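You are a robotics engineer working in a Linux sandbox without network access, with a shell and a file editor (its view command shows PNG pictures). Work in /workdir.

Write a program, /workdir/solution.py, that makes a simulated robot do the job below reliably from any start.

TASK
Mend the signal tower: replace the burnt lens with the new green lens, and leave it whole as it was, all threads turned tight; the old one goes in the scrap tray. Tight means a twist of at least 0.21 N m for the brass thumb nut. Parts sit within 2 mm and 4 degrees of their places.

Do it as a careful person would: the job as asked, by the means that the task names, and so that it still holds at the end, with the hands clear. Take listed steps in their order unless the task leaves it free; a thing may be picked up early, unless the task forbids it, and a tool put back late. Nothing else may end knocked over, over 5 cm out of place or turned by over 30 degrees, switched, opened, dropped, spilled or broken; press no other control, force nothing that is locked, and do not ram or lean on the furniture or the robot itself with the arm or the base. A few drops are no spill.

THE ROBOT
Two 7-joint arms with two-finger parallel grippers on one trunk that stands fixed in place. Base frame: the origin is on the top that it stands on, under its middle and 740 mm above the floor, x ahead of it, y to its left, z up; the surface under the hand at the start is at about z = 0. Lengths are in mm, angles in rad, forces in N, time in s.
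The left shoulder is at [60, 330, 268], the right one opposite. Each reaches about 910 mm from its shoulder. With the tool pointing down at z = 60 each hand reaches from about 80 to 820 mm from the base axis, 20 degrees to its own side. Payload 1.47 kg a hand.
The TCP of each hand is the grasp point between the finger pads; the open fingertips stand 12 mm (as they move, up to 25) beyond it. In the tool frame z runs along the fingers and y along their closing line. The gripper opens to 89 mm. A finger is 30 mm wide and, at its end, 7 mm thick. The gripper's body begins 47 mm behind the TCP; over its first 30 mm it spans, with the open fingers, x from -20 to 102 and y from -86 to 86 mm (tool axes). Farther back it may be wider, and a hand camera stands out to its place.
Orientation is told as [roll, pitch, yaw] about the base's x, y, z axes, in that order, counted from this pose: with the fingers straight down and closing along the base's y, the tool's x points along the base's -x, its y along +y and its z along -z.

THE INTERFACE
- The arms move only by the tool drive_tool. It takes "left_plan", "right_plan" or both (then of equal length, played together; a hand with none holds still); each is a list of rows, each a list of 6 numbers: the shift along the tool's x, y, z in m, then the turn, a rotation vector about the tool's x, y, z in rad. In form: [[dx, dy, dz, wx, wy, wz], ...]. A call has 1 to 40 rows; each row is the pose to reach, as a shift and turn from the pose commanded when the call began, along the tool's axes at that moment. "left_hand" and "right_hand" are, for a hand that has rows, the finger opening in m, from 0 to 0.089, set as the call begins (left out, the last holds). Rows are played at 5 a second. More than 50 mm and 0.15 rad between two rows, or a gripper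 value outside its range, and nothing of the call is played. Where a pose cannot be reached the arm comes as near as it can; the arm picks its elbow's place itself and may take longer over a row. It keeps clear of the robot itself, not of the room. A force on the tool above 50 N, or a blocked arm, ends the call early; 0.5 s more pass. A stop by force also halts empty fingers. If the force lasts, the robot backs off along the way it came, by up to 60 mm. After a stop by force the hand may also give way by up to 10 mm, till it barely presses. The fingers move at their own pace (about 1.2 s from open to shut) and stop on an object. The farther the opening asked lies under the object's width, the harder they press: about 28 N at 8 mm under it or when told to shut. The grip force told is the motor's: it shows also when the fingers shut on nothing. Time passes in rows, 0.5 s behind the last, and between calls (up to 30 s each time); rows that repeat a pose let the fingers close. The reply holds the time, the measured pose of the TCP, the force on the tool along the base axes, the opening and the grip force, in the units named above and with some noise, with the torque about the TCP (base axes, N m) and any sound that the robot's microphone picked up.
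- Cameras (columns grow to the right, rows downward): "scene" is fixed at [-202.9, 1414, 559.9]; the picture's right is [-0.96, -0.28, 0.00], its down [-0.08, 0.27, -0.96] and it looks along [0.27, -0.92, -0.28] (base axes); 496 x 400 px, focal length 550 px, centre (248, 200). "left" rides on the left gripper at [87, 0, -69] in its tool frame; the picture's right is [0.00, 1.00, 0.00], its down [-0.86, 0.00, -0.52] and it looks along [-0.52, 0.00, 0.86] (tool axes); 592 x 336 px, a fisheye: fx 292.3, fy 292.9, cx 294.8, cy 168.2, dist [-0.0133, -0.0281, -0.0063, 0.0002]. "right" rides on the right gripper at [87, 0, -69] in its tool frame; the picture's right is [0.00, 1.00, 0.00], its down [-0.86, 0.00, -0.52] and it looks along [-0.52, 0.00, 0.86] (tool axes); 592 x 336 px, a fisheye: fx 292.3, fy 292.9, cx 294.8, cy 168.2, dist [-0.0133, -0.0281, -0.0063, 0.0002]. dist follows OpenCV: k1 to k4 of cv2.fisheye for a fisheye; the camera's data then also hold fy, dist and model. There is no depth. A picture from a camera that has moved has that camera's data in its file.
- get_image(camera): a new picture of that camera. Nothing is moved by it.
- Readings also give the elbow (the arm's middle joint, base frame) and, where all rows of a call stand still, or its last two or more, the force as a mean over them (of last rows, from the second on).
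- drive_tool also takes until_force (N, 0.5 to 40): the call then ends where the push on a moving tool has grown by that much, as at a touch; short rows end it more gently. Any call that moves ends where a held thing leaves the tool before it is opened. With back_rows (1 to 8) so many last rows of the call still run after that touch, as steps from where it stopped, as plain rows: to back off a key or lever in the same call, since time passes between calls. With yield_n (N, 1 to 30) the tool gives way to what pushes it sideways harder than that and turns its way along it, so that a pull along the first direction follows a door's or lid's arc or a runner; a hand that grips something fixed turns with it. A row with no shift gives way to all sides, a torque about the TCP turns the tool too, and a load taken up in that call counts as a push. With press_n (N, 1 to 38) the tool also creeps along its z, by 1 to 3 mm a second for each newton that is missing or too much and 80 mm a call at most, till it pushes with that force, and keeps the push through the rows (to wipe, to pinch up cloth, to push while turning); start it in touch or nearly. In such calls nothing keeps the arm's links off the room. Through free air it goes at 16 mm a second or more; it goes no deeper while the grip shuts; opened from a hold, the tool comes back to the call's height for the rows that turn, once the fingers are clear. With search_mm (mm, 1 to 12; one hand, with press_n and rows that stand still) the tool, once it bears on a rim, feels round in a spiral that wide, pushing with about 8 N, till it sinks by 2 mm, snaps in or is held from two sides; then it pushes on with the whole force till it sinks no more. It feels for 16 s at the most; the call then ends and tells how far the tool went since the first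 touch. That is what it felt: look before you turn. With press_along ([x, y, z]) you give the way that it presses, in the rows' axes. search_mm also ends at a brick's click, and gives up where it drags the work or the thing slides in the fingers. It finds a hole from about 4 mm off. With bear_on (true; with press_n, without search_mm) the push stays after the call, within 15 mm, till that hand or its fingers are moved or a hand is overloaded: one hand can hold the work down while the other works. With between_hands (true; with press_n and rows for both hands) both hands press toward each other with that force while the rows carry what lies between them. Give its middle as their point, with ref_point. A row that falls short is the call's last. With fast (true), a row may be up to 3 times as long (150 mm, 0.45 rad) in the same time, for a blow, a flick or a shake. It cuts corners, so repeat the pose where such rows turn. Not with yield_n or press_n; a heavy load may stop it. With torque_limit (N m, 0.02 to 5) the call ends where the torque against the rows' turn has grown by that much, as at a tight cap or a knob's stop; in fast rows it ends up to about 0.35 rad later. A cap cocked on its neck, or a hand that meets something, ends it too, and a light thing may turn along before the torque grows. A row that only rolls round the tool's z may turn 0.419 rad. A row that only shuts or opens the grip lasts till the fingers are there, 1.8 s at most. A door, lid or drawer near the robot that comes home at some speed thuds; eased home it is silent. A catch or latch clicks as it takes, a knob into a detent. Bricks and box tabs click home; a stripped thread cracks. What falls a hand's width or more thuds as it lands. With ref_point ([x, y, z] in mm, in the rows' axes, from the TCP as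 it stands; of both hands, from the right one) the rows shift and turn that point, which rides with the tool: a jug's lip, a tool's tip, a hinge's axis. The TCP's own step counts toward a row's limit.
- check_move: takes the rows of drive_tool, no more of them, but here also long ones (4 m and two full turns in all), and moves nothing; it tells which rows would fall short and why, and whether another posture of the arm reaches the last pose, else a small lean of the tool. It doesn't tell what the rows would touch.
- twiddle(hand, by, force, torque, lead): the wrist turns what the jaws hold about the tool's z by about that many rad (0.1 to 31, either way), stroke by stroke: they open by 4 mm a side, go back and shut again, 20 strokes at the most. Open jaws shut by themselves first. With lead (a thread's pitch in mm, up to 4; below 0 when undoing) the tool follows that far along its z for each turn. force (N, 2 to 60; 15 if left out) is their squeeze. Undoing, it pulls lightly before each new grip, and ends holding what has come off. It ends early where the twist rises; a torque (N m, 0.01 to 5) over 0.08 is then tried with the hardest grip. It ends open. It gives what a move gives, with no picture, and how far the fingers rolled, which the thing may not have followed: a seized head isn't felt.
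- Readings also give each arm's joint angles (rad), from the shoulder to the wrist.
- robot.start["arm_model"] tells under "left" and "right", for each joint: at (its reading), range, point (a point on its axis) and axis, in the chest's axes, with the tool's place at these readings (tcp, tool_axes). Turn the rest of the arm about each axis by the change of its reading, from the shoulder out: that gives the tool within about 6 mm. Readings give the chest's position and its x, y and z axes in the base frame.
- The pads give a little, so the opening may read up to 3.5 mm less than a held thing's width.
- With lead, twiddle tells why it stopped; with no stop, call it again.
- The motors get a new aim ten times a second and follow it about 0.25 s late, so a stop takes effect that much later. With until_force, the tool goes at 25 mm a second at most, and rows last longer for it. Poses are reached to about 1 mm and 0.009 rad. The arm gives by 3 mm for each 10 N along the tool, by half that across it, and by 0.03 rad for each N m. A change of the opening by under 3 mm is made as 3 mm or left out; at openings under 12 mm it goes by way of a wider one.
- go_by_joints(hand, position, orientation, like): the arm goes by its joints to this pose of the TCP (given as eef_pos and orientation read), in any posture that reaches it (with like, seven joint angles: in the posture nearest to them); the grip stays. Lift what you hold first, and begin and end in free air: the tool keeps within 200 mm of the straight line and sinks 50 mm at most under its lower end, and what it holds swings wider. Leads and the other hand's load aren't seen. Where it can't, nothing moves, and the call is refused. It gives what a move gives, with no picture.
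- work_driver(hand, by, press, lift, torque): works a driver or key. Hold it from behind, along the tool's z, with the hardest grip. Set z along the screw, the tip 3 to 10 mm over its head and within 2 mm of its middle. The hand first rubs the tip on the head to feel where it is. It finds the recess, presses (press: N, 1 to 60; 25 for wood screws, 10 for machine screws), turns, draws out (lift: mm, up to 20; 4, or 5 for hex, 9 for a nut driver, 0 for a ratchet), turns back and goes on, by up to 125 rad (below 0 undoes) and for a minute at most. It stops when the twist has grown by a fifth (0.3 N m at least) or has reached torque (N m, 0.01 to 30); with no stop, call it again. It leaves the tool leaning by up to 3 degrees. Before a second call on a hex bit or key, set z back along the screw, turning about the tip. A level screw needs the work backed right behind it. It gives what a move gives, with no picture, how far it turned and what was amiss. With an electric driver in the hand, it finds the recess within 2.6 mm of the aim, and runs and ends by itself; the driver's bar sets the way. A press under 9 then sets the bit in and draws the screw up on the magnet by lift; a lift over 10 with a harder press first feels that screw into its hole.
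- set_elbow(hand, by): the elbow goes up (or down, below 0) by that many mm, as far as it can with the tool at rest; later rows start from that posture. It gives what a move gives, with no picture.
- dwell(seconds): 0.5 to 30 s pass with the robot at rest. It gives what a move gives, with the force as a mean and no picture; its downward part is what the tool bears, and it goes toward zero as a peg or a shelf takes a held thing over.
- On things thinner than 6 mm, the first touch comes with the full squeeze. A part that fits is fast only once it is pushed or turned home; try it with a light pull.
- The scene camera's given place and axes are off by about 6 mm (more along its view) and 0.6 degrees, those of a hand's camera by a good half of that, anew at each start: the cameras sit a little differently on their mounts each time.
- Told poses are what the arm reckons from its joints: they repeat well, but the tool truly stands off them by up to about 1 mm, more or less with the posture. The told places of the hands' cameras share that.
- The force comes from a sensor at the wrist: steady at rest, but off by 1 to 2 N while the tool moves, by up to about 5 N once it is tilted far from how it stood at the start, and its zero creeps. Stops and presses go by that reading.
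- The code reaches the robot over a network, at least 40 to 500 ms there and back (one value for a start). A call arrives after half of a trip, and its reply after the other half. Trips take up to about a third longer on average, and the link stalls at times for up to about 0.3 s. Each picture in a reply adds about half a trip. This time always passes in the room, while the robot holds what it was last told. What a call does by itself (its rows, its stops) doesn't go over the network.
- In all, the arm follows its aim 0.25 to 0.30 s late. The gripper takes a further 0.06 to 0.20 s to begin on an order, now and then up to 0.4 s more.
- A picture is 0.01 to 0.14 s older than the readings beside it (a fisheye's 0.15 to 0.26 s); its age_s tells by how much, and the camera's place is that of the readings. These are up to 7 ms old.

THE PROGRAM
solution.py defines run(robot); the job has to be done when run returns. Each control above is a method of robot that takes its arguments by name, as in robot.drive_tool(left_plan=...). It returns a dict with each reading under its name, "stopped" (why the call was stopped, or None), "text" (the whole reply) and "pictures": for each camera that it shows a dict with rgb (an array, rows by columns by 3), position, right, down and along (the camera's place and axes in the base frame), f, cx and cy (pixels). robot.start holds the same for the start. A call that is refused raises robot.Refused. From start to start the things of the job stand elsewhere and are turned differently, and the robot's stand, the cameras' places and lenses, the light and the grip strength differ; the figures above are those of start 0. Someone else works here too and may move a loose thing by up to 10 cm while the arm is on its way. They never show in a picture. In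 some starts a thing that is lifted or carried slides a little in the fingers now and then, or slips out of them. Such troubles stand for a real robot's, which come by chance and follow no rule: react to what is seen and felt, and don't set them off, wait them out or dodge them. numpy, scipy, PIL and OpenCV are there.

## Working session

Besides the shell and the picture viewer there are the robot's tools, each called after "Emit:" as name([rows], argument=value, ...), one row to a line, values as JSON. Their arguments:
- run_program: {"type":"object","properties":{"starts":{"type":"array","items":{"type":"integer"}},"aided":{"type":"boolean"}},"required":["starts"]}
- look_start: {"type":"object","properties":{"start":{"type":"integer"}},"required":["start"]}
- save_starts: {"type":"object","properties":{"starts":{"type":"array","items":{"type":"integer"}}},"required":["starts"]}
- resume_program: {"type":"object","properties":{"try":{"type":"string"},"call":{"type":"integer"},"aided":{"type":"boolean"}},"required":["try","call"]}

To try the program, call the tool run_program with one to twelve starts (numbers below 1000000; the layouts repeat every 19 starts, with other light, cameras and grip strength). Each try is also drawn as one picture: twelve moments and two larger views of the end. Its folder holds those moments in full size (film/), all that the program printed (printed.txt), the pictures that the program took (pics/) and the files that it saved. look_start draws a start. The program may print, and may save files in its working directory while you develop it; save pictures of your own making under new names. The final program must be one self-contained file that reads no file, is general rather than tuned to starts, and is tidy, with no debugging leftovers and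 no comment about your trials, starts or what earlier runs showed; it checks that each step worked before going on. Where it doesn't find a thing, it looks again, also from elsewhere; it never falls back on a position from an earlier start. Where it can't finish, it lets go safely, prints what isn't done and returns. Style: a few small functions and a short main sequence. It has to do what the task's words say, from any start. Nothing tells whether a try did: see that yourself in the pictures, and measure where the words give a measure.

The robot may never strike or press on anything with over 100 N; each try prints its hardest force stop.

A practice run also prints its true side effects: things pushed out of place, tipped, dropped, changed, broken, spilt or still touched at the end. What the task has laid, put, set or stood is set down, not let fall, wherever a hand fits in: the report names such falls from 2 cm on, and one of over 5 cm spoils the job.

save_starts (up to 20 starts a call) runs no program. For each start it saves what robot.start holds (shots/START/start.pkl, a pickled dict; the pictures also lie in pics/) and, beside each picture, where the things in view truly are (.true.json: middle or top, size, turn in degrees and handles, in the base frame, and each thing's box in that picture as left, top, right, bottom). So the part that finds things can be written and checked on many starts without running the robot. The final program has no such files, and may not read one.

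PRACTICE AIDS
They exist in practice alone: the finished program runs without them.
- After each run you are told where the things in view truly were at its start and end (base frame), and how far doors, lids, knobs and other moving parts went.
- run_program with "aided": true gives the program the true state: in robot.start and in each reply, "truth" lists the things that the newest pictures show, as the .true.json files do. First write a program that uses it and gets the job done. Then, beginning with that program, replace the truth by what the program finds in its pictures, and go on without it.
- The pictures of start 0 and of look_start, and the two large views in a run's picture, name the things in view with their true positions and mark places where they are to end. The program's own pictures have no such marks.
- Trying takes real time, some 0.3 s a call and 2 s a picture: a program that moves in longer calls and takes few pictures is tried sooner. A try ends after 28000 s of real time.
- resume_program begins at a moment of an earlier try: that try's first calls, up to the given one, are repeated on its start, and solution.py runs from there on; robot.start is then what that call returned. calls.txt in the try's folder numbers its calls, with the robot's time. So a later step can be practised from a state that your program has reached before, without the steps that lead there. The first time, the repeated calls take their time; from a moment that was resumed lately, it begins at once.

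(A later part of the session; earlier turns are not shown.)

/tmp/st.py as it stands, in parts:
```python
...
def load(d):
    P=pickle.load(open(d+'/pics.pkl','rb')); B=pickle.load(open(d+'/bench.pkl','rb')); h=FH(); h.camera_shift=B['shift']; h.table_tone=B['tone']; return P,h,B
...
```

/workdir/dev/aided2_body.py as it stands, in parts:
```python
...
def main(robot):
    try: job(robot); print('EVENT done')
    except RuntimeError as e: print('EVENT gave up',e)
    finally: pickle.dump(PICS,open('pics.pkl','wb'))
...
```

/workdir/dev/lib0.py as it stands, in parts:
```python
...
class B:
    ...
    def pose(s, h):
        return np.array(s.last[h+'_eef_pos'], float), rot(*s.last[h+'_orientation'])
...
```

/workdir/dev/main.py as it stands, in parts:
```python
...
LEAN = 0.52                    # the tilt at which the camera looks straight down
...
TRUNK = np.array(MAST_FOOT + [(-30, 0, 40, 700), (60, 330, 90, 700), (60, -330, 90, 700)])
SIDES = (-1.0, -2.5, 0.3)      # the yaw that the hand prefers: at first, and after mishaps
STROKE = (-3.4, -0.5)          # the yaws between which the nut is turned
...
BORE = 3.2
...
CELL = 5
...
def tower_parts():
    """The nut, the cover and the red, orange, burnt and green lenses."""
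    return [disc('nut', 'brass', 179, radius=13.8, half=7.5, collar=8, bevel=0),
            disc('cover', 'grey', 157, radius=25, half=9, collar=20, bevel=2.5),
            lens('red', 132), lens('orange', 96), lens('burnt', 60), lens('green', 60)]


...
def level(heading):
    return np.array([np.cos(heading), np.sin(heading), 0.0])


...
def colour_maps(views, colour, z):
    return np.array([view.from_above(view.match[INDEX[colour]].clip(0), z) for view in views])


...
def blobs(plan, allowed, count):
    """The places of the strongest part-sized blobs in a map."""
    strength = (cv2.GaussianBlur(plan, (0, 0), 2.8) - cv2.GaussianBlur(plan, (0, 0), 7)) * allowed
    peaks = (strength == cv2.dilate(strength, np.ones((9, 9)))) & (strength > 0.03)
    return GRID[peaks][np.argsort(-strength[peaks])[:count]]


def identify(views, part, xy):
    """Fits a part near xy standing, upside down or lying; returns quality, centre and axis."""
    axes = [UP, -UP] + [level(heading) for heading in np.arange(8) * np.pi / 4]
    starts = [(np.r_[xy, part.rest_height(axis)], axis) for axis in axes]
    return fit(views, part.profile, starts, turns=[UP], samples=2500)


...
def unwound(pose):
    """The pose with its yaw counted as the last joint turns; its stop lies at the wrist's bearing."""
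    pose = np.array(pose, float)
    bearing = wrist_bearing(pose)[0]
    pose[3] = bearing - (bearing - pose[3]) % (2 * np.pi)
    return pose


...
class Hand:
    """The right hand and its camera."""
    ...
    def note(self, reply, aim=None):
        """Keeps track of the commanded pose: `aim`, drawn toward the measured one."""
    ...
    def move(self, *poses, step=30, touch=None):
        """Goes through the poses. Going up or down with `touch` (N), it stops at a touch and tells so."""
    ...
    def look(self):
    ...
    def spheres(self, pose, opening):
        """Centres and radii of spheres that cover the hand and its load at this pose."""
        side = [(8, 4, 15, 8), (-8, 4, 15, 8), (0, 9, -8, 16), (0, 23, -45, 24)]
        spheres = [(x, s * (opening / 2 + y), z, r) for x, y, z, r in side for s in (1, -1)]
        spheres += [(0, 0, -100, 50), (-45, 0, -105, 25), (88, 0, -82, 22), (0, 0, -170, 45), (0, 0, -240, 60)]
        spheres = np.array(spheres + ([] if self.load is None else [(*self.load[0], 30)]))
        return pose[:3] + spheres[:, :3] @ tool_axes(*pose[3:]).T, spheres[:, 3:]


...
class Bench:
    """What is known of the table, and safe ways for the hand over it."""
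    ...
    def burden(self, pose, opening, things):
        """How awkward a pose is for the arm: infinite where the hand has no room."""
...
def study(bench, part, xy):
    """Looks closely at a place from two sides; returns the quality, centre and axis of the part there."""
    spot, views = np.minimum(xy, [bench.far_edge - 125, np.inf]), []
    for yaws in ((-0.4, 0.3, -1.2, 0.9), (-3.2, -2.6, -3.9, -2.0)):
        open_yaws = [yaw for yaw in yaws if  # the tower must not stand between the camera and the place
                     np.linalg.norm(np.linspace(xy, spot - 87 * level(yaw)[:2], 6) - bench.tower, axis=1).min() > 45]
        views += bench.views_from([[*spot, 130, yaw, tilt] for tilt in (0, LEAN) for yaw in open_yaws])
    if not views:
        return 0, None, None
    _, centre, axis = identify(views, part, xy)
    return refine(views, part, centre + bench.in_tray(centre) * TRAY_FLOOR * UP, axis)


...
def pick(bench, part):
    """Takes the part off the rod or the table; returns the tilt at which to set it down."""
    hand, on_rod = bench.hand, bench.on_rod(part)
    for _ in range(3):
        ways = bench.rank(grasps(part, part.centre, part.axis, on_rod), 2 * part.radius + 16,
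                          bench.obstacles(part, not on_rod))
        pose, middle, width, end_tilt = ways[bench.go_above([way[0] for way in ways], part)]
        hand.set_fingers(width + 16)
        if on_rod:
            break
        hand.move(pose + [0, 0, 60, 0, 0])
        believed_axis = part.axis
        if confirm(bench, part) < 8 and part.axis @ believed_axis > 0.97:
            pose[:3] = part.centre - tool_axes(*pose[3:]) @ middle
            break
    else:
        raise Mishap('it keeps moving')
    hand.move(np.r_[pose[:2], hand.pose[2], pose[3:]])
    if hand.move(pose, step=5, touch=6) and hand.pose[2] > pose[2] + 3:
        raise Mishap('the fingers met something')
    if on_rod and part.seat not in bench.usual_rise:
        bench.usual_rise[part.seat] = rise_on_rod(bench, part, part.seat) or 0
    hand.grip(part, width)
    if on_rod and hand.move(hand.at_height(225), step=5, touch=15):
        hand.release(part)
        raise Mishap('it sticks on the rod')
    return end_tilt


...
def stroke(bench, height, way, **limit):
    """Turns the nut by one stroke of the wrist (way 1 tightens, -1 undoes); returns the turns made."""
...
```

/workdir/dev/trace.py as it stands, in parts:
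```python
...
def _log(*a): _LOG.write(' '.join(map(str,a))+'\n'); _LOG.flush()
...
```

View /workdir/view/a.png

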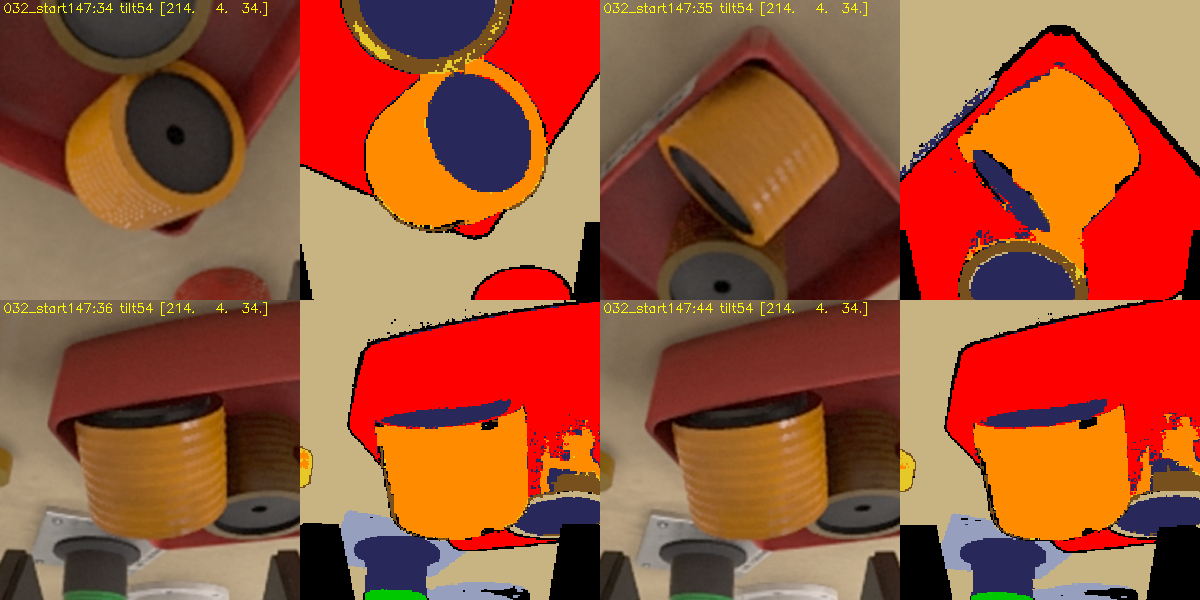

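```bash
cd /workdir; awk 'length>108{print NR": "$0}' dev/main.py; for d in runs/0[23]*; do [ -f $d/log.txt ] && grep "^SEE tray" $d/log.txt | sed -E 's/.*\] (\[.*\])$/\1/' | grep -v None | uniq | awk -v d=$d '{a[NR]=$0} END{if(NR>1) print d, a[1], a[NR]}'; done | awk '{gsub(/[\[\],]/,""); if (($2-$5)^2+($3-$6)^2>100) print}'; python -m pyflakes dev/main.py 2>&1 | head
```

```text
84:     profile = [(0, -half, 'hole'), (BORE, -half, colour), (collar, -half, colour), (collar, 4 - half, colour),
85:                (radius, 4 - half, colour), (radius, half - bevel, colour), (radius - bevel, half - bevel, colour),
253:     rings = top + np.multiply.outer(part.collar + np.linspace(-1.5, 1.5, 5), [level(a) for a in np.arange(96) * np.pi / 48])
326:         if self.load is not None and ('left the tool' in (reply['stopped'] or '') or self.gap < self.width - 5):
417:         spheres += [(0, 0, -100, 50), (-45, 0, -105, 25), (88, 0, -82, 22), (0, 0, -170, 45), (0, 0, -240, 60)]
473:         if max(abs(stop[4]) for stop in stops) > LEAN + 0.02:  # turning while it leans far would flip the wrist
527:         ranked = [(cost + self.burden(pose, opening, things), unwound(pose), *rest) for pose, cost, *rest in choices]
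563:         if 90 < min(box[1]) and max(box[1]) < 160 and cv2.contourArea(outline) * CELL ** 2 > 0.7 * np.prod(box[1]):
618:     fits = [identify([view], part, xy) for view, plan in zip(views, colour_maps(views, part.colour, part.half))
624:         if quality > 0.15 and not is_tray and all(np.linalg.norm(centre[:2] - xy) > 20 for xy in known + places):
634:                      np.linalg.norm(np.linspace(xy, spot - 87 * level(yaw)[:2], 6) - bench.tower, axis=1).min() > 45]
703:     A part that lies or is upside down is turned by a quarter, or else first carried to where there is room."""
898:     """Mounts the nut, runs it down till the wrist feels it tight, turns it firmer, and checks its height."""
runs/032_start134 290.0 -143.0 18.0 398.0 -326.0 18.0
python3.13: No module named pyflakes
```

```bash
cd /workdir; python - <<'E'
s=open('dev/main.py').read()
def rep(a,b):
    global s
    assert s.count(a)==1,(s.count(a),a)
    s=s.replace(a,b)
rep('''    profile = [(0, -half, 'hole'), (BORE, -half, colour), (collar, -half, colour), (collar, 4 - half, colour),
               (radius, 4 - half, colour), (radius, half - bevel, colour), (radius - bevel, half - bevel, colour),
               (radius - bevel, half, colour), (BORE, half, 'hole'), (0, half, None)]
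''','''    outline = [(BORE, -half), (collar, -half), (collar, 4 - half), (radius, 4 - half),
               (radius, half - bevel), (radius - bevel, half - bevel), (radius - bevel, half)]
    profile = [(0, -half, 'hole'), *[(r, z, colour) for r, z in outline],
               (BORE, half, 'hole'), (0, half, None)]
''')
rep('''    rings = top + np.multiply.outer(part.collar + np.linspace(-1.5, 1.5, 5), [level(a) for a in np.arange(96) * np.pi / 48])
''','''    circle = [level(heading) for heading in np.arange(96) * np.pi / 48]
    rings = top + np.multiply.outer(part.collar + np.linspace(-1.5, 1.5, 5), circle)
''')
rep('''        if self.load is not None and ('left the tool' in (reply['stopped'] or '') or self.gap < self.width - 5):
''','''        empty = 'left the tool' in (reply['stopped'] or '') or self.gap < self.width - 5
        if self.load is not None and empty:
''')
rep('''        side = [(8, 4, 15, 8), (-8, 4, 15, 8), (0, 9, -8, 16), (0, 23, -45, 24)]
        spheres = [(x, s * (opening / 2 + y), z, r) for x, y, z, r in side for s in (1, -1)]
        spheres += [(0, 0, -100, 50), (-45, 0, -105, 25), (88, 0, -82, 22), (0, 0, -170, 45), (0, 0, -240, 60)]
        spheres = np.array(spheres + ([] if self.load is None else [(*self.load[0], 30)]))
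''','''        fingers = [(x, side * (opening / 2 + y), z, r) for x, y, z, r in FINGER for side in (1, -1)]
        spheres = np.array(fingers + WRIST + ([] if self.load is None else [(*self.load[0], 30)]))
''')
rep('''SIDES = (''','''FINGER = [(8, 4, 15, 8), (-8, 4, 15, 8), (0, 9, -8, 16), (0, 23, -45, 24)]  # spheres (x, y, z, radius)
WRIST = [(0, 0, -100, 50), (-45, 0, -105, 25), (88, 0, -82, 22), (0, 0, -170, 45), (0, 0, -240, 60)]
SIDES = (''')
rep('''        if max(abs(stop[4]) for stop in stops) > LEAN + 0.02:  # turning while it leans far would flip the wrist
''','''        if max(abs(stop[4]) for stop in stops) > LEAN + 0.02:  # turn upright, or the wrist would flip
''')
rep('''        ranked = [(cost + self.burden(pose, opening, things), unwound(pose), *rest) for pose, cost, *rest in choices]
        return [choice[1:] for choice in sorted(ranked, key=lambda choice: choice[0]) if choice[0] < np.inf]
''','''        costs = np.array([cost + self.burden(pose, opening, things) for pose, cost, *_ in choices])
        best_first = [choices[i] for i in np.argsort(costs, kind='stable') if costs[i] < np.inf]
        return [(unwound(pose), *rest) for pose, _, *rest in best_first]
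''')
rep('''        if 90 < min(box[1]) and max(box[1]) < 160 and cv2.contourArea(outline) * CELL ** 2 > 0.7 * np.prod(box[1]):
''','''        square = cv2.contourArea(outline) * CELL ** 2 > 0.7 * np.prod(box[1])
        if square and 90 < min(box[1]) and max(box[1]) < 160:
''')
rep('''    fits = [identify([view], part, xy) for view, plan in zip(views, colour_maps(views, part.colour, part.half))
            for xy in blobs(plan, allowed, 4)]
''','''    plans = colour_maps(views, part.colour, part.half)
    fits = [identify([view], part, xy) for view, plan in zip(views, plans) for xy in blobs(plan, allowed, 4)]
''')
rep('''        if quality > 0.15 and not is_tray and all(np.linalg.norm(centre[:2] - xy) > 20 for xy in known + places):
''','''        is_new = all(np.linalg.norm(centre[:2] - xy) > 20 for xy in known + places)
        if quality > 0.15 and is_new and not is_tray:
''')
rep('''        open_yaws = [yaw for yaw in yaws if  # the tower must not stand between the camera and the place
                     np.linalg.norm(np.linspace(xy, spot - 87 * level(yaw)[:2], 6) - bench.tower, axis=1).min() > 45]
''','''        sight_lines = np.linspace(xy, [spot - 87 * level(yaw)[:2] for yaw in yaws], 6)
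        open_yaws = np.array(yaws)[np.linalg.norm(sight_lines - bench.tower, axis=2).min(0) > 45]
''')
rep('''    A part that lies or is upside down is turned by a quarter, or else first carried to where there is room."""''',
'''    A part that lies or is upside down is turned by a quarter, or first carried to where there is room."""''')
rep('''"""Mounts the nut, runs it down till the wrist feels it tight, turns it firmer, and checks its height."""''',
'''"""Mounts the nut, runs it down till it feels tight, turns it firmer, and checks its height."""''')
rep('''        if on_rod:
            break
        hand.move(pose + [0, 0, 60, 0, 0])
''','''        if on_rod:
            break
        hand.move(pose + [0, 0, 60, 0, 0])
        if pose[4] < 0:  # leaning backward, the camera's view is too flat to improve on the last look
            break
''')
open('dev/main.py','w').write(s)
E
python - <<'E'
import sys; sys.path.insert(0,'/workdir/dev')
from main import *
xy=np.array([1.,2]); spot=xy; yaws=(-0.4,0.3,-1.2,0.9)
print(np.linspace(xy, [spot - 87 * level(yaw)[:2] for yaw in yaws], 6).shape)
import main_031
print([p.profile==q.profile for p,q in zip(tower_parts(),main_031.tower_parts())])
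E
cp dev/main.py solution.py; cp dev/main.py dev/main_033.py
```

```text
(6, 4, 2)
[True, True, True, True, True, True]
```

Emit:
run_program(starts=[153,154,156,157,158,160,162,163,166,168,170])

```text
start 153: the program ran to its end; ended at 956 s after 333 calls; force stops 0; side effects: none; picture: runs/033_start153/film.png
truly, at the start (base frame, mm): green lens middle [150.0, -129.0, 20.0], turned -4.0 degrees; orange lens middle [185.0, 150.0, 96.0], turned -90.0 degrees; red lens middle [185.0, 150.0, 132.0], turned -90.0 degrees; grey tower cover middle [185.0, 150.0, 157.0], turned -90.0 degrees; brass thumb nut middle [185.0, 150.0, 173.0], turned -90.0 degrees; burnt lens middle [185.0, 150.0, 60.0], turned -90.0 degrees; scrap tray top [290.0, -143.0, 4.0], turned -99.0 degrees; leaflet middle [411.0, 466.0, 133.0], turned -88.0 degrees
truly, at the end (base frame, mm): green lens middle [184.0, 150.0, 60.0], turned -38.0 degrees; orange lens middle [185.0, 150.0, 96.0], turned -94.0 degrees; red lens middle [185.0, 150.0, 132.0], turned -89.0 degrees; grey tower cover middle [184.0, 150.0, 157.0], turned -91.0 degrees; brass thumb nut middle [185.0, 150.0, 173.0], turned 21.0 degrees; burnt lens middle [288.0, -144.0, 24.0], turned -46.0 degrees; scrap tray top [290.0, -143.0, 4.0], turned -99.0 degrees; leaflet middle [411.0, 466.0, 133.0], turned -88.0 degrees; scrap tray middle [290.0, -143.0, 18.0], turned -99.0 degrees
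The tower is mended.

start 154: the program ran to its end; ended at 888 s after 335 calls; force stops 0; side effects: none; picture: runs/033_start154/film.png
truly, at the start (base frame, mm): green lens middle [297.0, 184.0, 20.0], turned 64.0 degrees; orange lens middle [185.0, 200.0, 96.0], turned -90.0 degrees; red lens middle [185.0, 200.0, 132.0], turned -90.0 degrees; grey tower cover middle [185.0, 200.0, 157.0], turned -90.0 degrees; brass thumb nut middle [185.0, 200.0, 173.0], turned -90.0 degrees; burnt lens middle [185.0, 200.0, 60.0], turned -90.0 degrees; scrap tray top [169.0, -38.0, 4.0], turned -80.0 degrees; leaflet middle [351.0, 520.0, 133.0], turned -73.0 degrees; scrap tray middle [169.0, -38.0, 18.0], turned -80.0 degrees
truly, at the end (base frame, mm): green lens middle [185.0, 201.0, 60.0], turned 30.0 degrees; orange lens middle [186.0, 200.0, 96.0], turned -90.0 degrees; red lens middle [185.0, 201.0, 132.0], turned -90.0 degrees; grey tower cover middle [185.0, 200.0, 157.0], turned -90.0 degrees; brass thumb nut middle [185.0, 200.0, 173.0], turned -15.0 degrees; burnt lens middle [169.0, -36.0, 24.0], turned -22.0 degrees; scrap tray top [169.0, -38.0, 4.0], turned -80.0 degrees; leaflet middle [351.0, 520.0, 133.0], turned -73.0 degrees; scrap tray middle [169.0, -38.0, 18.0], turned -80.0 degrees
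The tower is mended.

start 156: the program ran to its end; ended at 1127 s after 345 calls; force stops 0; side effects: none; picture: runs/033_start156/film.png
truly, at the start (base frame, mm): green lens middle [25.0, -131.0, 20.0], turned -3.0 degrees; orange lens middle [185.0, 150.0, 96.0], turned -90.0 degrees; red lens middle [185.0, 150.0, 132.0], turned -90.0 degrees; grey tower cover middle [185.0, 150.0, 157.0], turned -90.0 degrees; brass thumb nut middle [185.0, 150.0, 173.0], turned -90.0 degrees; burnt lens middle [185.0, 150.0, 60.0], turned -90.0 degrees; scrap tray top [141.0, -1.0, 4.0], turned 90.0 degrees; leaflet middle [293.0, 468.0, 133.0], turned -88.0 degrees
truly, at the end (base frame, mm): green lens middle [185.0, 150.0, 60.0], turned -77.0 degrees; orange lens middle [185.0, 151.0, 96.0], turned -90.0 degrees; red lens middle [185.0, 151.0, 132.0], turned -11.0 degrees; grey tower cover middle [185.0, 151.0, 157.0], turned -90.0 degrees; brass thumb nut middle [185.0, 150.0, 173.0], turned 164.0 degrees; burnt lens middle [140.0, -3.0, 24.0], turned -34.0 degrees; scrap tray top [141.0, -1.0, 4.0], turned 90.0 degrees; scrap tray middle [141.0, -1.0, 18.0], turned 90.0 degrees; leaflet middle [293.0, 468.0, 133.0], turned -88.0 degrees
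The tower is mended.

start 157: the program ran to its end; ended at 1031 s after 408 calls; force stops 0; side effects: none; picture: runs/033_start157/film.png
truly, at the start (base frame, mm): green lens middle [115.0, -215.0, 20.0], turned 28.0 degrees; orange lens middle [135.0, 50.0, 96.0], turned -90.0 degrees; red lens middle [135.0, 50.0, 132.0], turned -90.0 degrees; grey tower cover middle [135.0, 50.0, 157.0], turned -90.0 degrees; brass thumb nut middle [135.0, 50.0, 173.0], turned -90.0 degrees; burnt lens middle [135.0, 50.0, 60.0], turned -90.0 degrees; scrap tray top [212.0, -90.0, 4.0], turned -164.0 degrees; scrap tray middle [212.0, -90.0, 18.0], turned -164.0 degrees; leaflet middle [306.0, 368.0, 133.0], turned -83.0 degrees
truly, at the end (base frame, mm): green lens middle [135.0, 50.0, 60.0], turned -139.0 degrees; orange lens middle [135.0, 50.0, 96.0], turned -87.0 degrees; red lens middle [134.0, 50.0, 132.0], turned -90.0 degrees; grey tower cover middle [135.0, 50.0, 157.0], turned -91.0 degrees; brass thumb nut middle [135.0, 50.0, 173.0], turned 19.0 degrees; burnt lens middle [214.0, -90.0, 24.0], turned -90.0 degrees; scrap tray top [212.0, -90.0, 4.0], turned -164.0 degrees; scrap tray middle [212.0, -90.0, 18.0], turned -164.0 degrees; leaflet middle [306.0, 368.0, 133.0], turned -83.0 degrees
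The green lens: it is not where it was; trying again.
The tower is mended.

start 158: the program ran to its end; ended at 993 s after 421 calls; force stops 0; side effects: none; picture: runs/033_start158/film.png
truly, at the start (base frame, mm): green lens middle [177.0, -246.0, 20.0], turned 12.0 degrees; orange lens middle [185.0, 0.0, 96.0], turned -90.0 degrees; red lens middle [185.0, 0.0, 132.0], turned -90.0 degrees; grey tower cover middle [185.0, 0.0, 157.0], turned -90.0 degrees; brass thumb nut middle [185.0, 0.0, 173.0], turned -90.0 degrees; burnt lens middle [185.0, 0.0, 60.0], turned -90.0 degrees; scrap tray top [293.0, -157.0, 4.0], turned -101.0 degrees; scrap tray middle [293.0, -157.0, 18.0], turned -101.0 degrees
truly, at the end (base frame, mm): green lens middle [185.0, -1.0, 60.0], turned 147.0 degrees; orange lens middle [185.0, 0.0, 96.0], turned 43.0 degrees; red lens middle [184.0, 0.0, 132.0], turned -90.0 degrees; grey tower cover middle [185.0, 0.0, 157.0], turned -90.0 degrees; brass thumb nut middle [185.0, 0.0, 173.0], turned 119.0 degrees; burnt lens middle [292.0, -157.0, 24.0], turned -45.0 degrees; scrap tray top [293.0, -157.0, 4.0], turned -101.0 degrees; scrap tray middle [293.0, -157.0, 18.0], turned -101.0 degrees; leaflet middle [318.0, 322.0, 133.0], turned -107.0 degrees
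The green lens: it slipped out of the fingers; trying again.
The tower is mended.

start 160: the program ran to its end; ended at 972 s after 347 calls; force stops 0; side effects: none; picture: runs/033_start160/film.png
truly, at the start (base frame, mm): green lens middle [131.0, 72.0, 20.0], turned 105.0 degrees; orange lens middle [185.0, 200.0, 96.0], turned -90.0 degrees; red lens middle [185.0, 200.0, 132.0], turned -90.0 degrees; grey tower cover middle [185.0, 200.0, 157.0], turned -90.0 degrees; brass thumb nut middle [185.0, 200.0, 173.0], turned -90.0 degrees; burnt lens middle [185.0, 200.0, 60.0], turned -90.0 degrees; scrap tray top [152.0, -109.0, 4.0], turned -150.0 degrees; leaflet middle [361.0, 550.0, 133.0], turned -105.0 degrees
truly, at the end (base frame, mm): green lens middle [185.0, 200.0, 60.0], turned 84.0 degrees; orange lens middle [185.0, 201.0, 96.0], turned -91.0 degrees; red lens middle [185.0, 201.0, 132.0], turned -90.0 degrees; grey tower cover middle [184.0, 200.0, 157.0], turned 0.0 degrees; brass thumb nut middle [185.0, 200.0, 173.0], turned -12.0 degrees; burnt lens middle [149.0, -108.0, 24.0], turned -71.0 degrees; scrap tray top [152.0, -109.0, 4.0], turned -150.0 degrees; leaflet middle [361.0, 550.0, 133.0], turned -105.0 degrees; scrap tray middle [152.0, -109.0, 18.0], turned -150.0 degrees
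The burnt lens: it slipped out of the fingers; trying again.
The tower is mended.

start 162: the program ran to its end; ended at 985 s after 335 calls; force stops 0; side effects: none; picture: runs/033_start162/film.png
truly, at the start (base frame, mm): green lens middle [206.0, 24.0, 20.0], turned 42.0 degrees; orange lens middle [135.0, 150.0, 96.0], turned -90.0 degrees; red lens middle [135.0, 150.0, 132.0], turned -90.0 degrees; grey tower cover middle [135.0, 150.0, 157.0], turned -90.0 degrees; brass thumb nut middle [135.0, 150.0, 173.0], turned -90.0 degrees; burnt lens middle [135.0, 150.0, 60.0], turned -90.0 degrees; scrap tray top [43.0, -145.0, 4.0], turned -10.0 degrees; leaflet middle [315.0, 488.0, 133.0], turned -76.0 degrees
truly, at the end (base frame, mm): green lens middle [135.0, 150.0, 60.0], turned 64.0 degrees; orange lens middle [135.0, 150.0, 96.0], turned -91.0 degrees; red lens middle [135.0, 150.0, 132.0], turned -90.0 degrees; grey tower cover middle [135.0, 151.0, 157.0], turned -135.0 degrees; brass thumb nut middle [135.0, 150.0, 173.0], turned 44.0 degrees; burnt lens middle [43.0, -144.0, 24.0], turned 23.0 degrees; scrap tray top [43.0, -145.0, 4.0], turned -10.0 degrees; leaflet middle [315.0, 488.0, 133.0], turned -76.0 degrees; scrap tray middle [43.0, -145.0, 18.0], turned -10.0 degrees
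The tower is mended.

start 163: the program ran to its end; ended at 1127 s after 140 calls; force stops 0; side effects: none; picture: runs/033_start163/film.png
truly, at the start (base frame, mm): green lens middle [327.0, 186.0, 20.0], turned 175.0 degrees; orange lens middle [185.0, 200.0, 96.0], turned -90.0 degrees; red lens middle [185.0, 200.0, 132.0], turned -90.0 degrees; grey tower cover middle [185.0, 200.0, 157.0], turned -90.0 degrees; brass thumb nut middle [185.0, 200.0, 173.0], turned -90.0 degrees; burnt lens middle [185.0, 200.0, 60.0], turned -90.0 degrees; scrap tray top [216.0, -72.0, 4.0], turned -52.0 degrees
truly, at the end (base frame, mm): green lens middle [327.0, 186.0, 20.0], turned 175.0 degrees; orange lens middle [185.0, 200.0, 96.0], turned -90.0 degrees; red lens middle [185.0, 200.0, 132.0], turned -90.0 degrees; grey tower cover middle [185.0, 200.0, 157.0], turned -90.0 degrees; brass thumb nut middle [185.0, 200.0, 179.0], turned 19.0 degrees; burnt lens middle [185.0, 200.0, 60.0], turned -90.0 degrees; scrap tray top [216.0, -72.0, 4.0], turned -52.0 degrees; leaflet middle [327.0, 576.0, 133.0], turned -105.0 degrees; scrap tray middle [216.0, -72.0, 18.0], turned -52.0 degrees
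Stopped, as the nut did not come off. Not done: undo the nut; set the nut aside; set the cover aside; set the red lens aside; set the orange lens aside; scrap the burnt lens; fit the green lens; fit the orange lens; fit the red lens; fit the cover; fit and tighten the nut

start 166: the program ran to its end; ended at 1167 s after 339 calls; force stops 0; side effects: none; picture: runs/033_start166/film.png
truly, at the start (base frame, mm): green lens middle [103.0, -129.0, 20.0], turned 79.0 degrees; orange lens middle [185.0, 200.0, 96.0], turned -90.0 degrees; red lens middle [185.0, 200.0, 132.0], turned -90.0 degrees; grey tower cover middle [185.0, 200.0, 157.0], turned -90.0 degrees; brass thumb nut middle [185.0, 200.0, 173.0], turned -90.0 degrees; burnt lens middle [185.0, 200.0, 60.0], turned -90.0 degrees; scrap tray top [171.0, 16.0, 4.0], turned 129.0 degrees; leaflet middle [407.0, 403.0, 133.0], turned -86.0 degrees; scrap tray middle [171.0, 16.0, 18.0], turned 129.0 degrees
truly, at the end (base frame, mm): green lens middle [185.0, 200.0, 60.0], turned 0.0 degrees; orange lens middle [184.0, 200.0, 96.0], turned -91.0 degrees; red lens middle [184.0, 200.0, 132.0], turned -90.0 degrees; grey tower cover middle [184.0, 200.0, 157.0], turned -77.0 degrees; brass thumb nut middle [185.0, 200.0, 173.0], turned 59.0 degrees; burnt lens middle [169.0, 16.0, 24.0], turned -23.0 degrees; scrap tray top [171.0, 16.0, 4.0], turned 129.0 degrees; scrap tray middle [171.0, 16.0, 18.0], turned 129.0 degrees; leaflet middle [407.0, 403.0, 133.0], turned -86.0 degrees
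The tower is mended.

start 168: the program ran to its end; ended at 970 s after 384 calls; force stops 0; side effects: none; picture: runs/033_start168/film.png
truly, at the start (base frame, mm): green lens middle [12.0, -203.0, 20.0], turned 42.0 degrees; orange lens middle [185.0, 100.0, 96.0], turned -90.0 degrees; red lens middle [185.0, 100.0, 132.0], turned -90.0 degrees; grey tower cover middle [185.0, 100.0, 157.0], turned -90.0 degrees; brass thumb nut middle [185.0, 100.0, 173.0], turned -90.0 degrees; burnt lens middle [185.0, 100.0, 60.0], turned -90.0 degrees; scrap tray top [211.0, -114.0, 4.0], turned -85.0 degrees
truly, at the end (base frame, mm): green lens middle [185.0, 100.0, 60.0], turned -82.0 degrees; orange lens middle [185.0, 100.0, 96.0], turned -92.0 degrees; red lens middle [185.0, 101.0, 132.0], turned -102.0 degrees; grey tower cover middle [185.0, 100.0, 157.0], turned -92.0 degrees; brass thumb nut middle [185.0, 100.0, 173.0], turned 19.0 degrees; burnt lens middle [212.0, -113.0, 24.0], turned -57.0 degrees; scrap tray top [211.0, -114.0, 4.0], turned -85.0 degrees; leaflet middle [301.0, 451.0, 133.0], turned -90.0 degrees; scrap tray middle [211.0, -114.0, 18.0], turned -85.0 degrees
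The red lens: it slipped out of the fingers; trying again.
The tower is mended.

start 170: the program ran to its end; ended at 1041 s after 359 calls; force stops 0; side effects: none; picture: runs/033_start170/film.png
truly, at the start (base frame, mm): green lens middle [3.0, 150.0, 20.0], turned -91.0 degrees; orange lens middle [185.0, 200.0, 96.0], turned -90.0 degrees; red lens middle [185.0, 200.0, 132.0], turned -90.0 degrees; grey tower cover middle [185.0, 200.0, 157.0], turned -90.0 degrees; brass thumb nut middle [185.0, 200.0, 173.0], turned -90.0 degrees; burnt lens middle [185.0, 200.0, 60.0], turned -90.0 degrees; scrap tray top [132.0, -49.0, 4.0], turned -96.0 degrees; leaflet middle [339.0, 535.0, 133.0], turned -84.0 degrees; scrap tray middle [132.0, -49.0, 18.0], turned -96.0 degrees
truly, at the end (base frame, mm): green lens middle [185.0, 200.0, 60.0], turned -102.0 degrees; orange lens middle [186.0, 200.0, 96.0], turned -91.0 degrees; red lens middle [185.0, 201.0, 132.0], turned -90.0 degrees; grey tower cover middle [186.0, 200.0, 157.0], turned -90.0 degrees; brass thumb nut middle [185.0, 200.0, 173.0], turned 119.0 degrees; burnt lens middle [132.0, -47.0, 24.0], turned -68.0 degrees; scrap tray top [132.0, -49.0, 4.0], turned -96.0 degrees; leaflet middle [339.0, 535.0, 133.0], turned -84.0 degrees; scrap tray middle [132.0, -49.0, 18.0], turned -96.0 degrees
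The tower is mended.
```

```bash
cd /workdir; ls runs/033_start163; sed -n 60,140p runs/033_start163/calls.txt | cut -c1-200 | grep -i -E "twiddle" | head -40; tail -5 runs/033_start163/calls.txt | cut -c1-300; cat dev/main.py dev/trace.py > solution.py
```

```text
calls.txt
film
film.png
pics
printed.txt
solution.py
80 119.0 s twiddle
82 144.3 s twiddle
84 168.8 s twiddle
86 193.6 s twiddle
88 218.7 s twiddle
90 243.8 s twiddle
92 268.8 s twiddle
94 293.9 s twiddle
96 319.0 s twiddle
98 344.2 s twiddle
100 368.6 s twiddle
102 393.8 s twiddle
104 418.9 s twiddle
106 453.9 s twiddle
108 496.1 s twiddle
110 538.0 s twiddle
112 579.7 s twiddle
114 622.8 s twiddle
116 664.6 s twiddle
118 706.8 s twiddle
120 747.9 s twiddle
122 789.6 s twiddle
124 831.4 s twiddle
126 873.2 s twiddle
128 914.9 s twiddle
130 957.1 s twiddle
132 999.1 s twiddle
134 1040.2 s twiddle
136 1082.2 s twiddle
138 1123.8 s twiddle
136 1082.2 s twiddle
137 1084.2 s drive_tool
138 1123.8 s twiddle
139 1125.0 s drive_tool
140 1126.6 s drive_tool
```

Emit:
run_program(starts=[163], aided=true)

```text
start 163: the program ran to its end; ended at 1040 s after 363 calls; force stops 0; side effects: none; picture: runs/034_start163/film.png
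truly, at the start (base frame, mm): green lens middle [327.0, 186.0, 20.0], turned 175.0 degrees; orange lens middle [185.0, 200.0, 96.0], turned -90.0 degrees; red lens middle [185.0, 200.0, 132.0], turned -90.0 degrees; grey tower cover middle [185.0, 200.0, 157.0], turned -90.0 degrees; brass thumb nut middle [185.0, 200.0, 173.0], turned -90.0 degrees; burnt lens middle [185.0, 200.0, 60.0], turned -90.0 degrees; scrap tray top [216.0, -72.0, 4.0], turned -52.0 degrees
truly, at the end (base frame, mm): green lens middle [185.0, 200.0, 60.0], turned 174.0 degrees; orange lens middle [186.0, 200.0, 96.0], turned -94.0 degrees; red lens middle [186.0, 200.0, 132.0], turned -91.0 degrees; grey tower cover middle [185.0, 201.0, 157.0], turned -90.0 degrees; brass thumb nut middle [185.0, 200.0, 173.0], turned -48.0 degrees; burnt lens middle [215.0, -72.0, 24.0], turned -22.0 degrees; scrap tray top [216.0, -72.0, 4.0], turned -52.0 degrees; leaflet middle [327.0, 576.0, 133.0], turned -105.0 degrees; scrap tray middle [216.0, -72.0, 18.0], turned -52.0 degrees
The orange lens: it slipped out of the fingers; trying again.
The tower is mended.
```

```bash
cd /workdir; grep -n -A2 "twidd" runs/034_start163/log.txt | cut -c1-330 | sed -n 1,60p | grep -v "^--" | tail -14
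cat > /tmp/p163.py <<'E'

def probe(robot):
    b=Bench(Hand(robot)); h=b.hand
    _log(robot.start['text'])
    o=robot.twiddle(hand='right',by=-2.9,force=30,lead=-1); _log(o['text']); h.note(o)
    b.tower=h.tcp[:2].copy()
    for k in range(2):
        stroke(b,h.tcp[2],-1); _log(h.reply['text'])
    h.look()
E
cat dev/main.py dev/trace.py /tmp/p163.py > solution.py
```

```text
98-     | fingers rolled: -2.897
99-     | strokes: 3
101:#102 twidd by=-2.9 force=30 lead=-1 | [185.6 200.  194.2] [ 0.   -0.01 -2.6 ] F [-0.1, 0.2, -0.3] gap 41.5 q [ 0.9  0.3  0.5  1.8 -0.1  1.1  0.9] t 393.3
102-     | fingers rolled: -2.897
103-     | strokes: 3
105:#104 twidd by=-2.9 force=30 lead=-1 | [184.1 199.2 194.9] [ 0.   -0.01 -2.6 ] F [-0.3, 0.1, -0.3] gap 41.5 q [ 0.9  0.3  0.5  1.8 -0.1  1.1  0.9] t 418.3
106-     | fingers rolled: -2.897
107-     | strokes: 3
109:#106 twidd by=-2.9 force=30 lead=-1 | [185.  199.4 199.3] [ 0.   -0.   -1.48] F [-0.1, 0.2, -0.8] gap 27.1 q [ 0.8  0.3  0.6  1.8 -0.2  1.1 -0.2] t 428.7
110-     | fingers rolled: -1.92
111-     | strokes: 2
325:#311 twidd by=2.9 force=30 lead=1 torque=0.23 | [184.8 200.4 198.7] [-0.    0.01  2.88] F [-1.0, 0.6, 0.9] gap 41.5 q [ 1.2  0.3  0.2  1.8 -0.1  1.1  1.6] t 778.2
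326-     | fingers rolled: 2.897
327-     | strokes: 2
```

Emit:
resume_program(try="033_start163", call=105, aided=true)

```text
start 163: the program ran to its end; ended at 469 s after 7 calls; force stops 0; side effects: st nut is still touched; picture: runs/035_start163/film.png
truly, at the start (base frame, mm): green lens middle [327.0, 186.0, 20.0], turned 175.0 degrees; orange lens middle [185.0, 200.0, 96.0], turned -90.0 degrees; red lens middle [185.0, 200.0, 132.0], turned -90.0 degrees; grey tower cover middle [185.0, 200.0, 157.0], turned -90.0 degrees; brass thumb nut middle [185.0, 200.0, 173.0], turned -90.0 degrees; burnt lens middle [185.0, 200.0, 60.0], turned -90.0 degrees; scrap tray top [216.0, -72.0, 4.0], turned -52.0 degrees
truly, at the end (base frame, mm): green lens middle [327.0, 186.0, 20.0], turned 175.0 degrees; orange lens middle [185.0, 200.0, 96.0], turned -90.0 degrees; red lens middle [185.0, 200.0, 132.0], turned -90.0 degrees; grey tower cover middle [185.0, 200.0, 157.0], turned -90.0 degrees; brass thumb nut middle [184.0, 199.0, 190.0], turned -126.0 degrees; burnt lens middle [185.0, 200.0, 60.0], turned -90.0 degrees; scrap tray top [216.0, -72.0, 4.0], turned -52.0 degrees; scrap tray middle [216.0, -72.0, 18.0], turned -52.0 degrees; leaflet middle [327.0, 576.0, 133.0], turned -105.0 degrees
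```

```bash
cd /workdir; grep -v -E "^(left_|chest|head)" runs/035_start163/log.txt | cut -c1-420 | head -90; sed -n 109,114p runs/034_start163/log.txt | cut -c1-300; sed -n 98,108p runs/033_start163/calls.txt
```

```text
time_s: 421.0
right_eef_pos: [184.9, 200.6, 195.1]
right_orientation: [0.002, -0.002, 2.878]
right_wrist_force: [0.1, 0.1, 0.1]
right_torque: [0.0, -0.01, 0.0]
right_finger_gap: 41.3
right_finger_force: 0.0
right_joint angles: [1.019, 0.295, 0.36, 1.782, -0.115, 1.087, 1.682]
right_elbow: [113.9, -207.9, 534.0]
right joints allow a turn about the tool's z of: [1.396, -2.269]
#1 twidd by=-2.9 force=30 lead=-1 | [184.6 199.8 196. ] [ 0.   0.  -2.6] F [0.1, -0.1, -0.4] gap 41.5 q [ 0.9  0.3  0.5  1.8 -0.2  1.1  0.9] t 445.1
     | fingers rolled: -2.897
     | strokes: 3
time_s: 445.1
right_eef_pos: [184.6, 199.8, 196.0]
right_orientation: [0.002, 0.0, -2.601]
right_wrist_force: [0.1, -0.1, -0.4]
right_mean force: [0.11, -0.21, -0.37]
right_torque: [0.01, 0.0, 0.01]
right_finger_gap: 41.5
right_finger_force: 0.0
right_joint angles: [0.925, 0.304, 0.468, 1.784, -0.154, 1.091, 0.904]
right_elbow: [121.1, -210.0, 534.0]
fingers rolled: -2.897
strokes: 3
#2 drive plan=7 | [184.7 199.8 195.6] [ 0.   -0.    2.89] F [-0.1, 0.3, -0.5] gap 41.5 q [ 1.   0.3  0.4  1.8 -0.1  1.1  1.7] t 447.1
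#3 twidd by=-2.9 force=30 lead=-1 | [184.5 199.7 200.5] [ 0.    0.   -1.47] F [-0.4, -0.1, -0.5] gap 28.1 q [ 0.8  0.3  0.6  1.8 -0.2  1.1 -0.2] t 455.4
     | fingers rolled: -1.92
     | strokes: 2
     | stopped: it has come off its thread and is still held
time_s: 455.4
right_eef_pos: [184.5, 199.7, 200.5]
right_orientation: [0.001, 0.0, -1.471]
right_wrist_force: [-0.4, -0.1, -0.5]
right_torque: [0.03, -0.09, 0.0]
right_finger_gap: 28.1
right_finger_force: 27.8
right_joint angles: [0.791, 0.323, 0.623, 1.777, -0.209, 1.107, -0.185]
right_elbow: [132.1, -213.9, 531.6]
fingers rolled: -1.92
strokes: 2
stopped: it has come off its thread and is still held
#4 drive plan=17 | [185.4 199.7 200.5] [ 0.   -0.    2.88] F [-0.2, -0.5, -0.9] gap 27.6 q [ 1.   0.3  0.4  1.8 -0.1  1.1  1.7] t 459.4
#5 twidd by=-2.9 force=30 lead=-1 | [184.4 198.5 206.3] [ 0.  -0.  -0.5] F [-0.1, -0.3, -0.7] gap 27.6 q [ 0.7  0.3  0.8  1.8 -0.3  1.1 -1.1] t 468.1
     | fingers rolled: -2.897
     | strokes: 2
     | stopped: it has come off its thread and is still held
time_s: 468.1
right_eef_pos: [184.4, 198.5, 206.3]
right_orientation: [0.001, -0.002, -0.501]
right_wrist_force: [-0.1, -0.3, -0.7]
right_torque: [0.06, -0.04, 0.01]
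right_finger_gap: 27.6
right_finger_force: 28.2
right_joint angles: [0.668, 0.344, 0.77, 1.772, -0.265, 1.129, -1.117]
right_elbow: [143.0, -218.0, 530.8]
fingers rolled: -2.897
strokes: 2
stopped: it has come off its thread and is still held
#7 pic 0
#106 twidd by=-2.9 force=30 lead=-1 | [185.  199.4 199.3] [ 0.   -0.   -1.48] F [-0.1, 0.2, -0.8] gap 27.1 q [ 0.8  0.3  0.6  1.8 -0.2  1.1 -0.2] t 428.7
     | fingers rolled: -1.92
     | strokes: 2
     | stopped: it has come off its thread and is still held
== set_aside nut
#108 drive plan=15 | [289.5 100.2 100.9] [-0.    0.   -1.38] F [-0.2, 0.0, -0.5] gap 27.1 q [ 0.6  0.3  0.5  2.1 -0.2  0.8 -0.6] t 432.4
98 344.2 s twiddle
99 346.3 s drive_tool
100 368.6 s twiddle
101 370.7 s drive_tool
102 393.8 s twiddle
103 395.9 s drive_tool
104 418.9 s twiddle
105 421.0 s drive_tool
106 453.9 s twiddle
107 455.1 s drive_tool
108 496.1 s twiddle
```

Emit:
resume_program(try="033_start163", call=108, aided=true)

```text
start 163: the program ran to its end; ended at 609 s after 7 calls; force stops 0; side effects: none; picture: runs/036_start163/film.png
truly, at the start (base frame, mm): green lens middle [327.0, 186.0, 20.0], turned 175.0 degrees; orange lens middle [185.0, 200.0, 96.0], turned -90.0 degrees; red lens middle [185.0, 200.0, 132.0], turned -90.0 degrees; grey tower cover middle [185.0, 200.0, 157.0], turned -90.0 degrees; brass thumb nut middle [185.0, 200.0, 173.0], turned -90.0 degrees; burnt lens middle [185.0, 200.0, 60.0], turned -90.0 degrees; scrap tray top [216.0, -72.0, 4.0], turned -52.0 degrees
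truly, at the end (base frame, mm): green lens middle [327.0, 186.0, 20.0], turned 175.0 degrees; orange lens middle [185.0, 200.0, 96.0], turned -90.0 degrees; red lens middle [185.0, 200.0, 132.0], turned -90.0 degrees; grey tower cover middle [185.0, 200.0, 157.0], turned -90.0 degrees; brass thumb nut middle [185.0, 200.0, 179.0], turned 19.0 degrees; burnt lens middle [185.0, 200.0, 60.0], turned -90.0 degrees; scrap tray top [216.0, -72.0, 4.0], turned -52.0 degrees; scrap tray middle [216.0, -72.0, 18.0], turned -52.0 degrees; leaflet middle [327.0, 576.0, 133.0], turned -105.0 degrees
```

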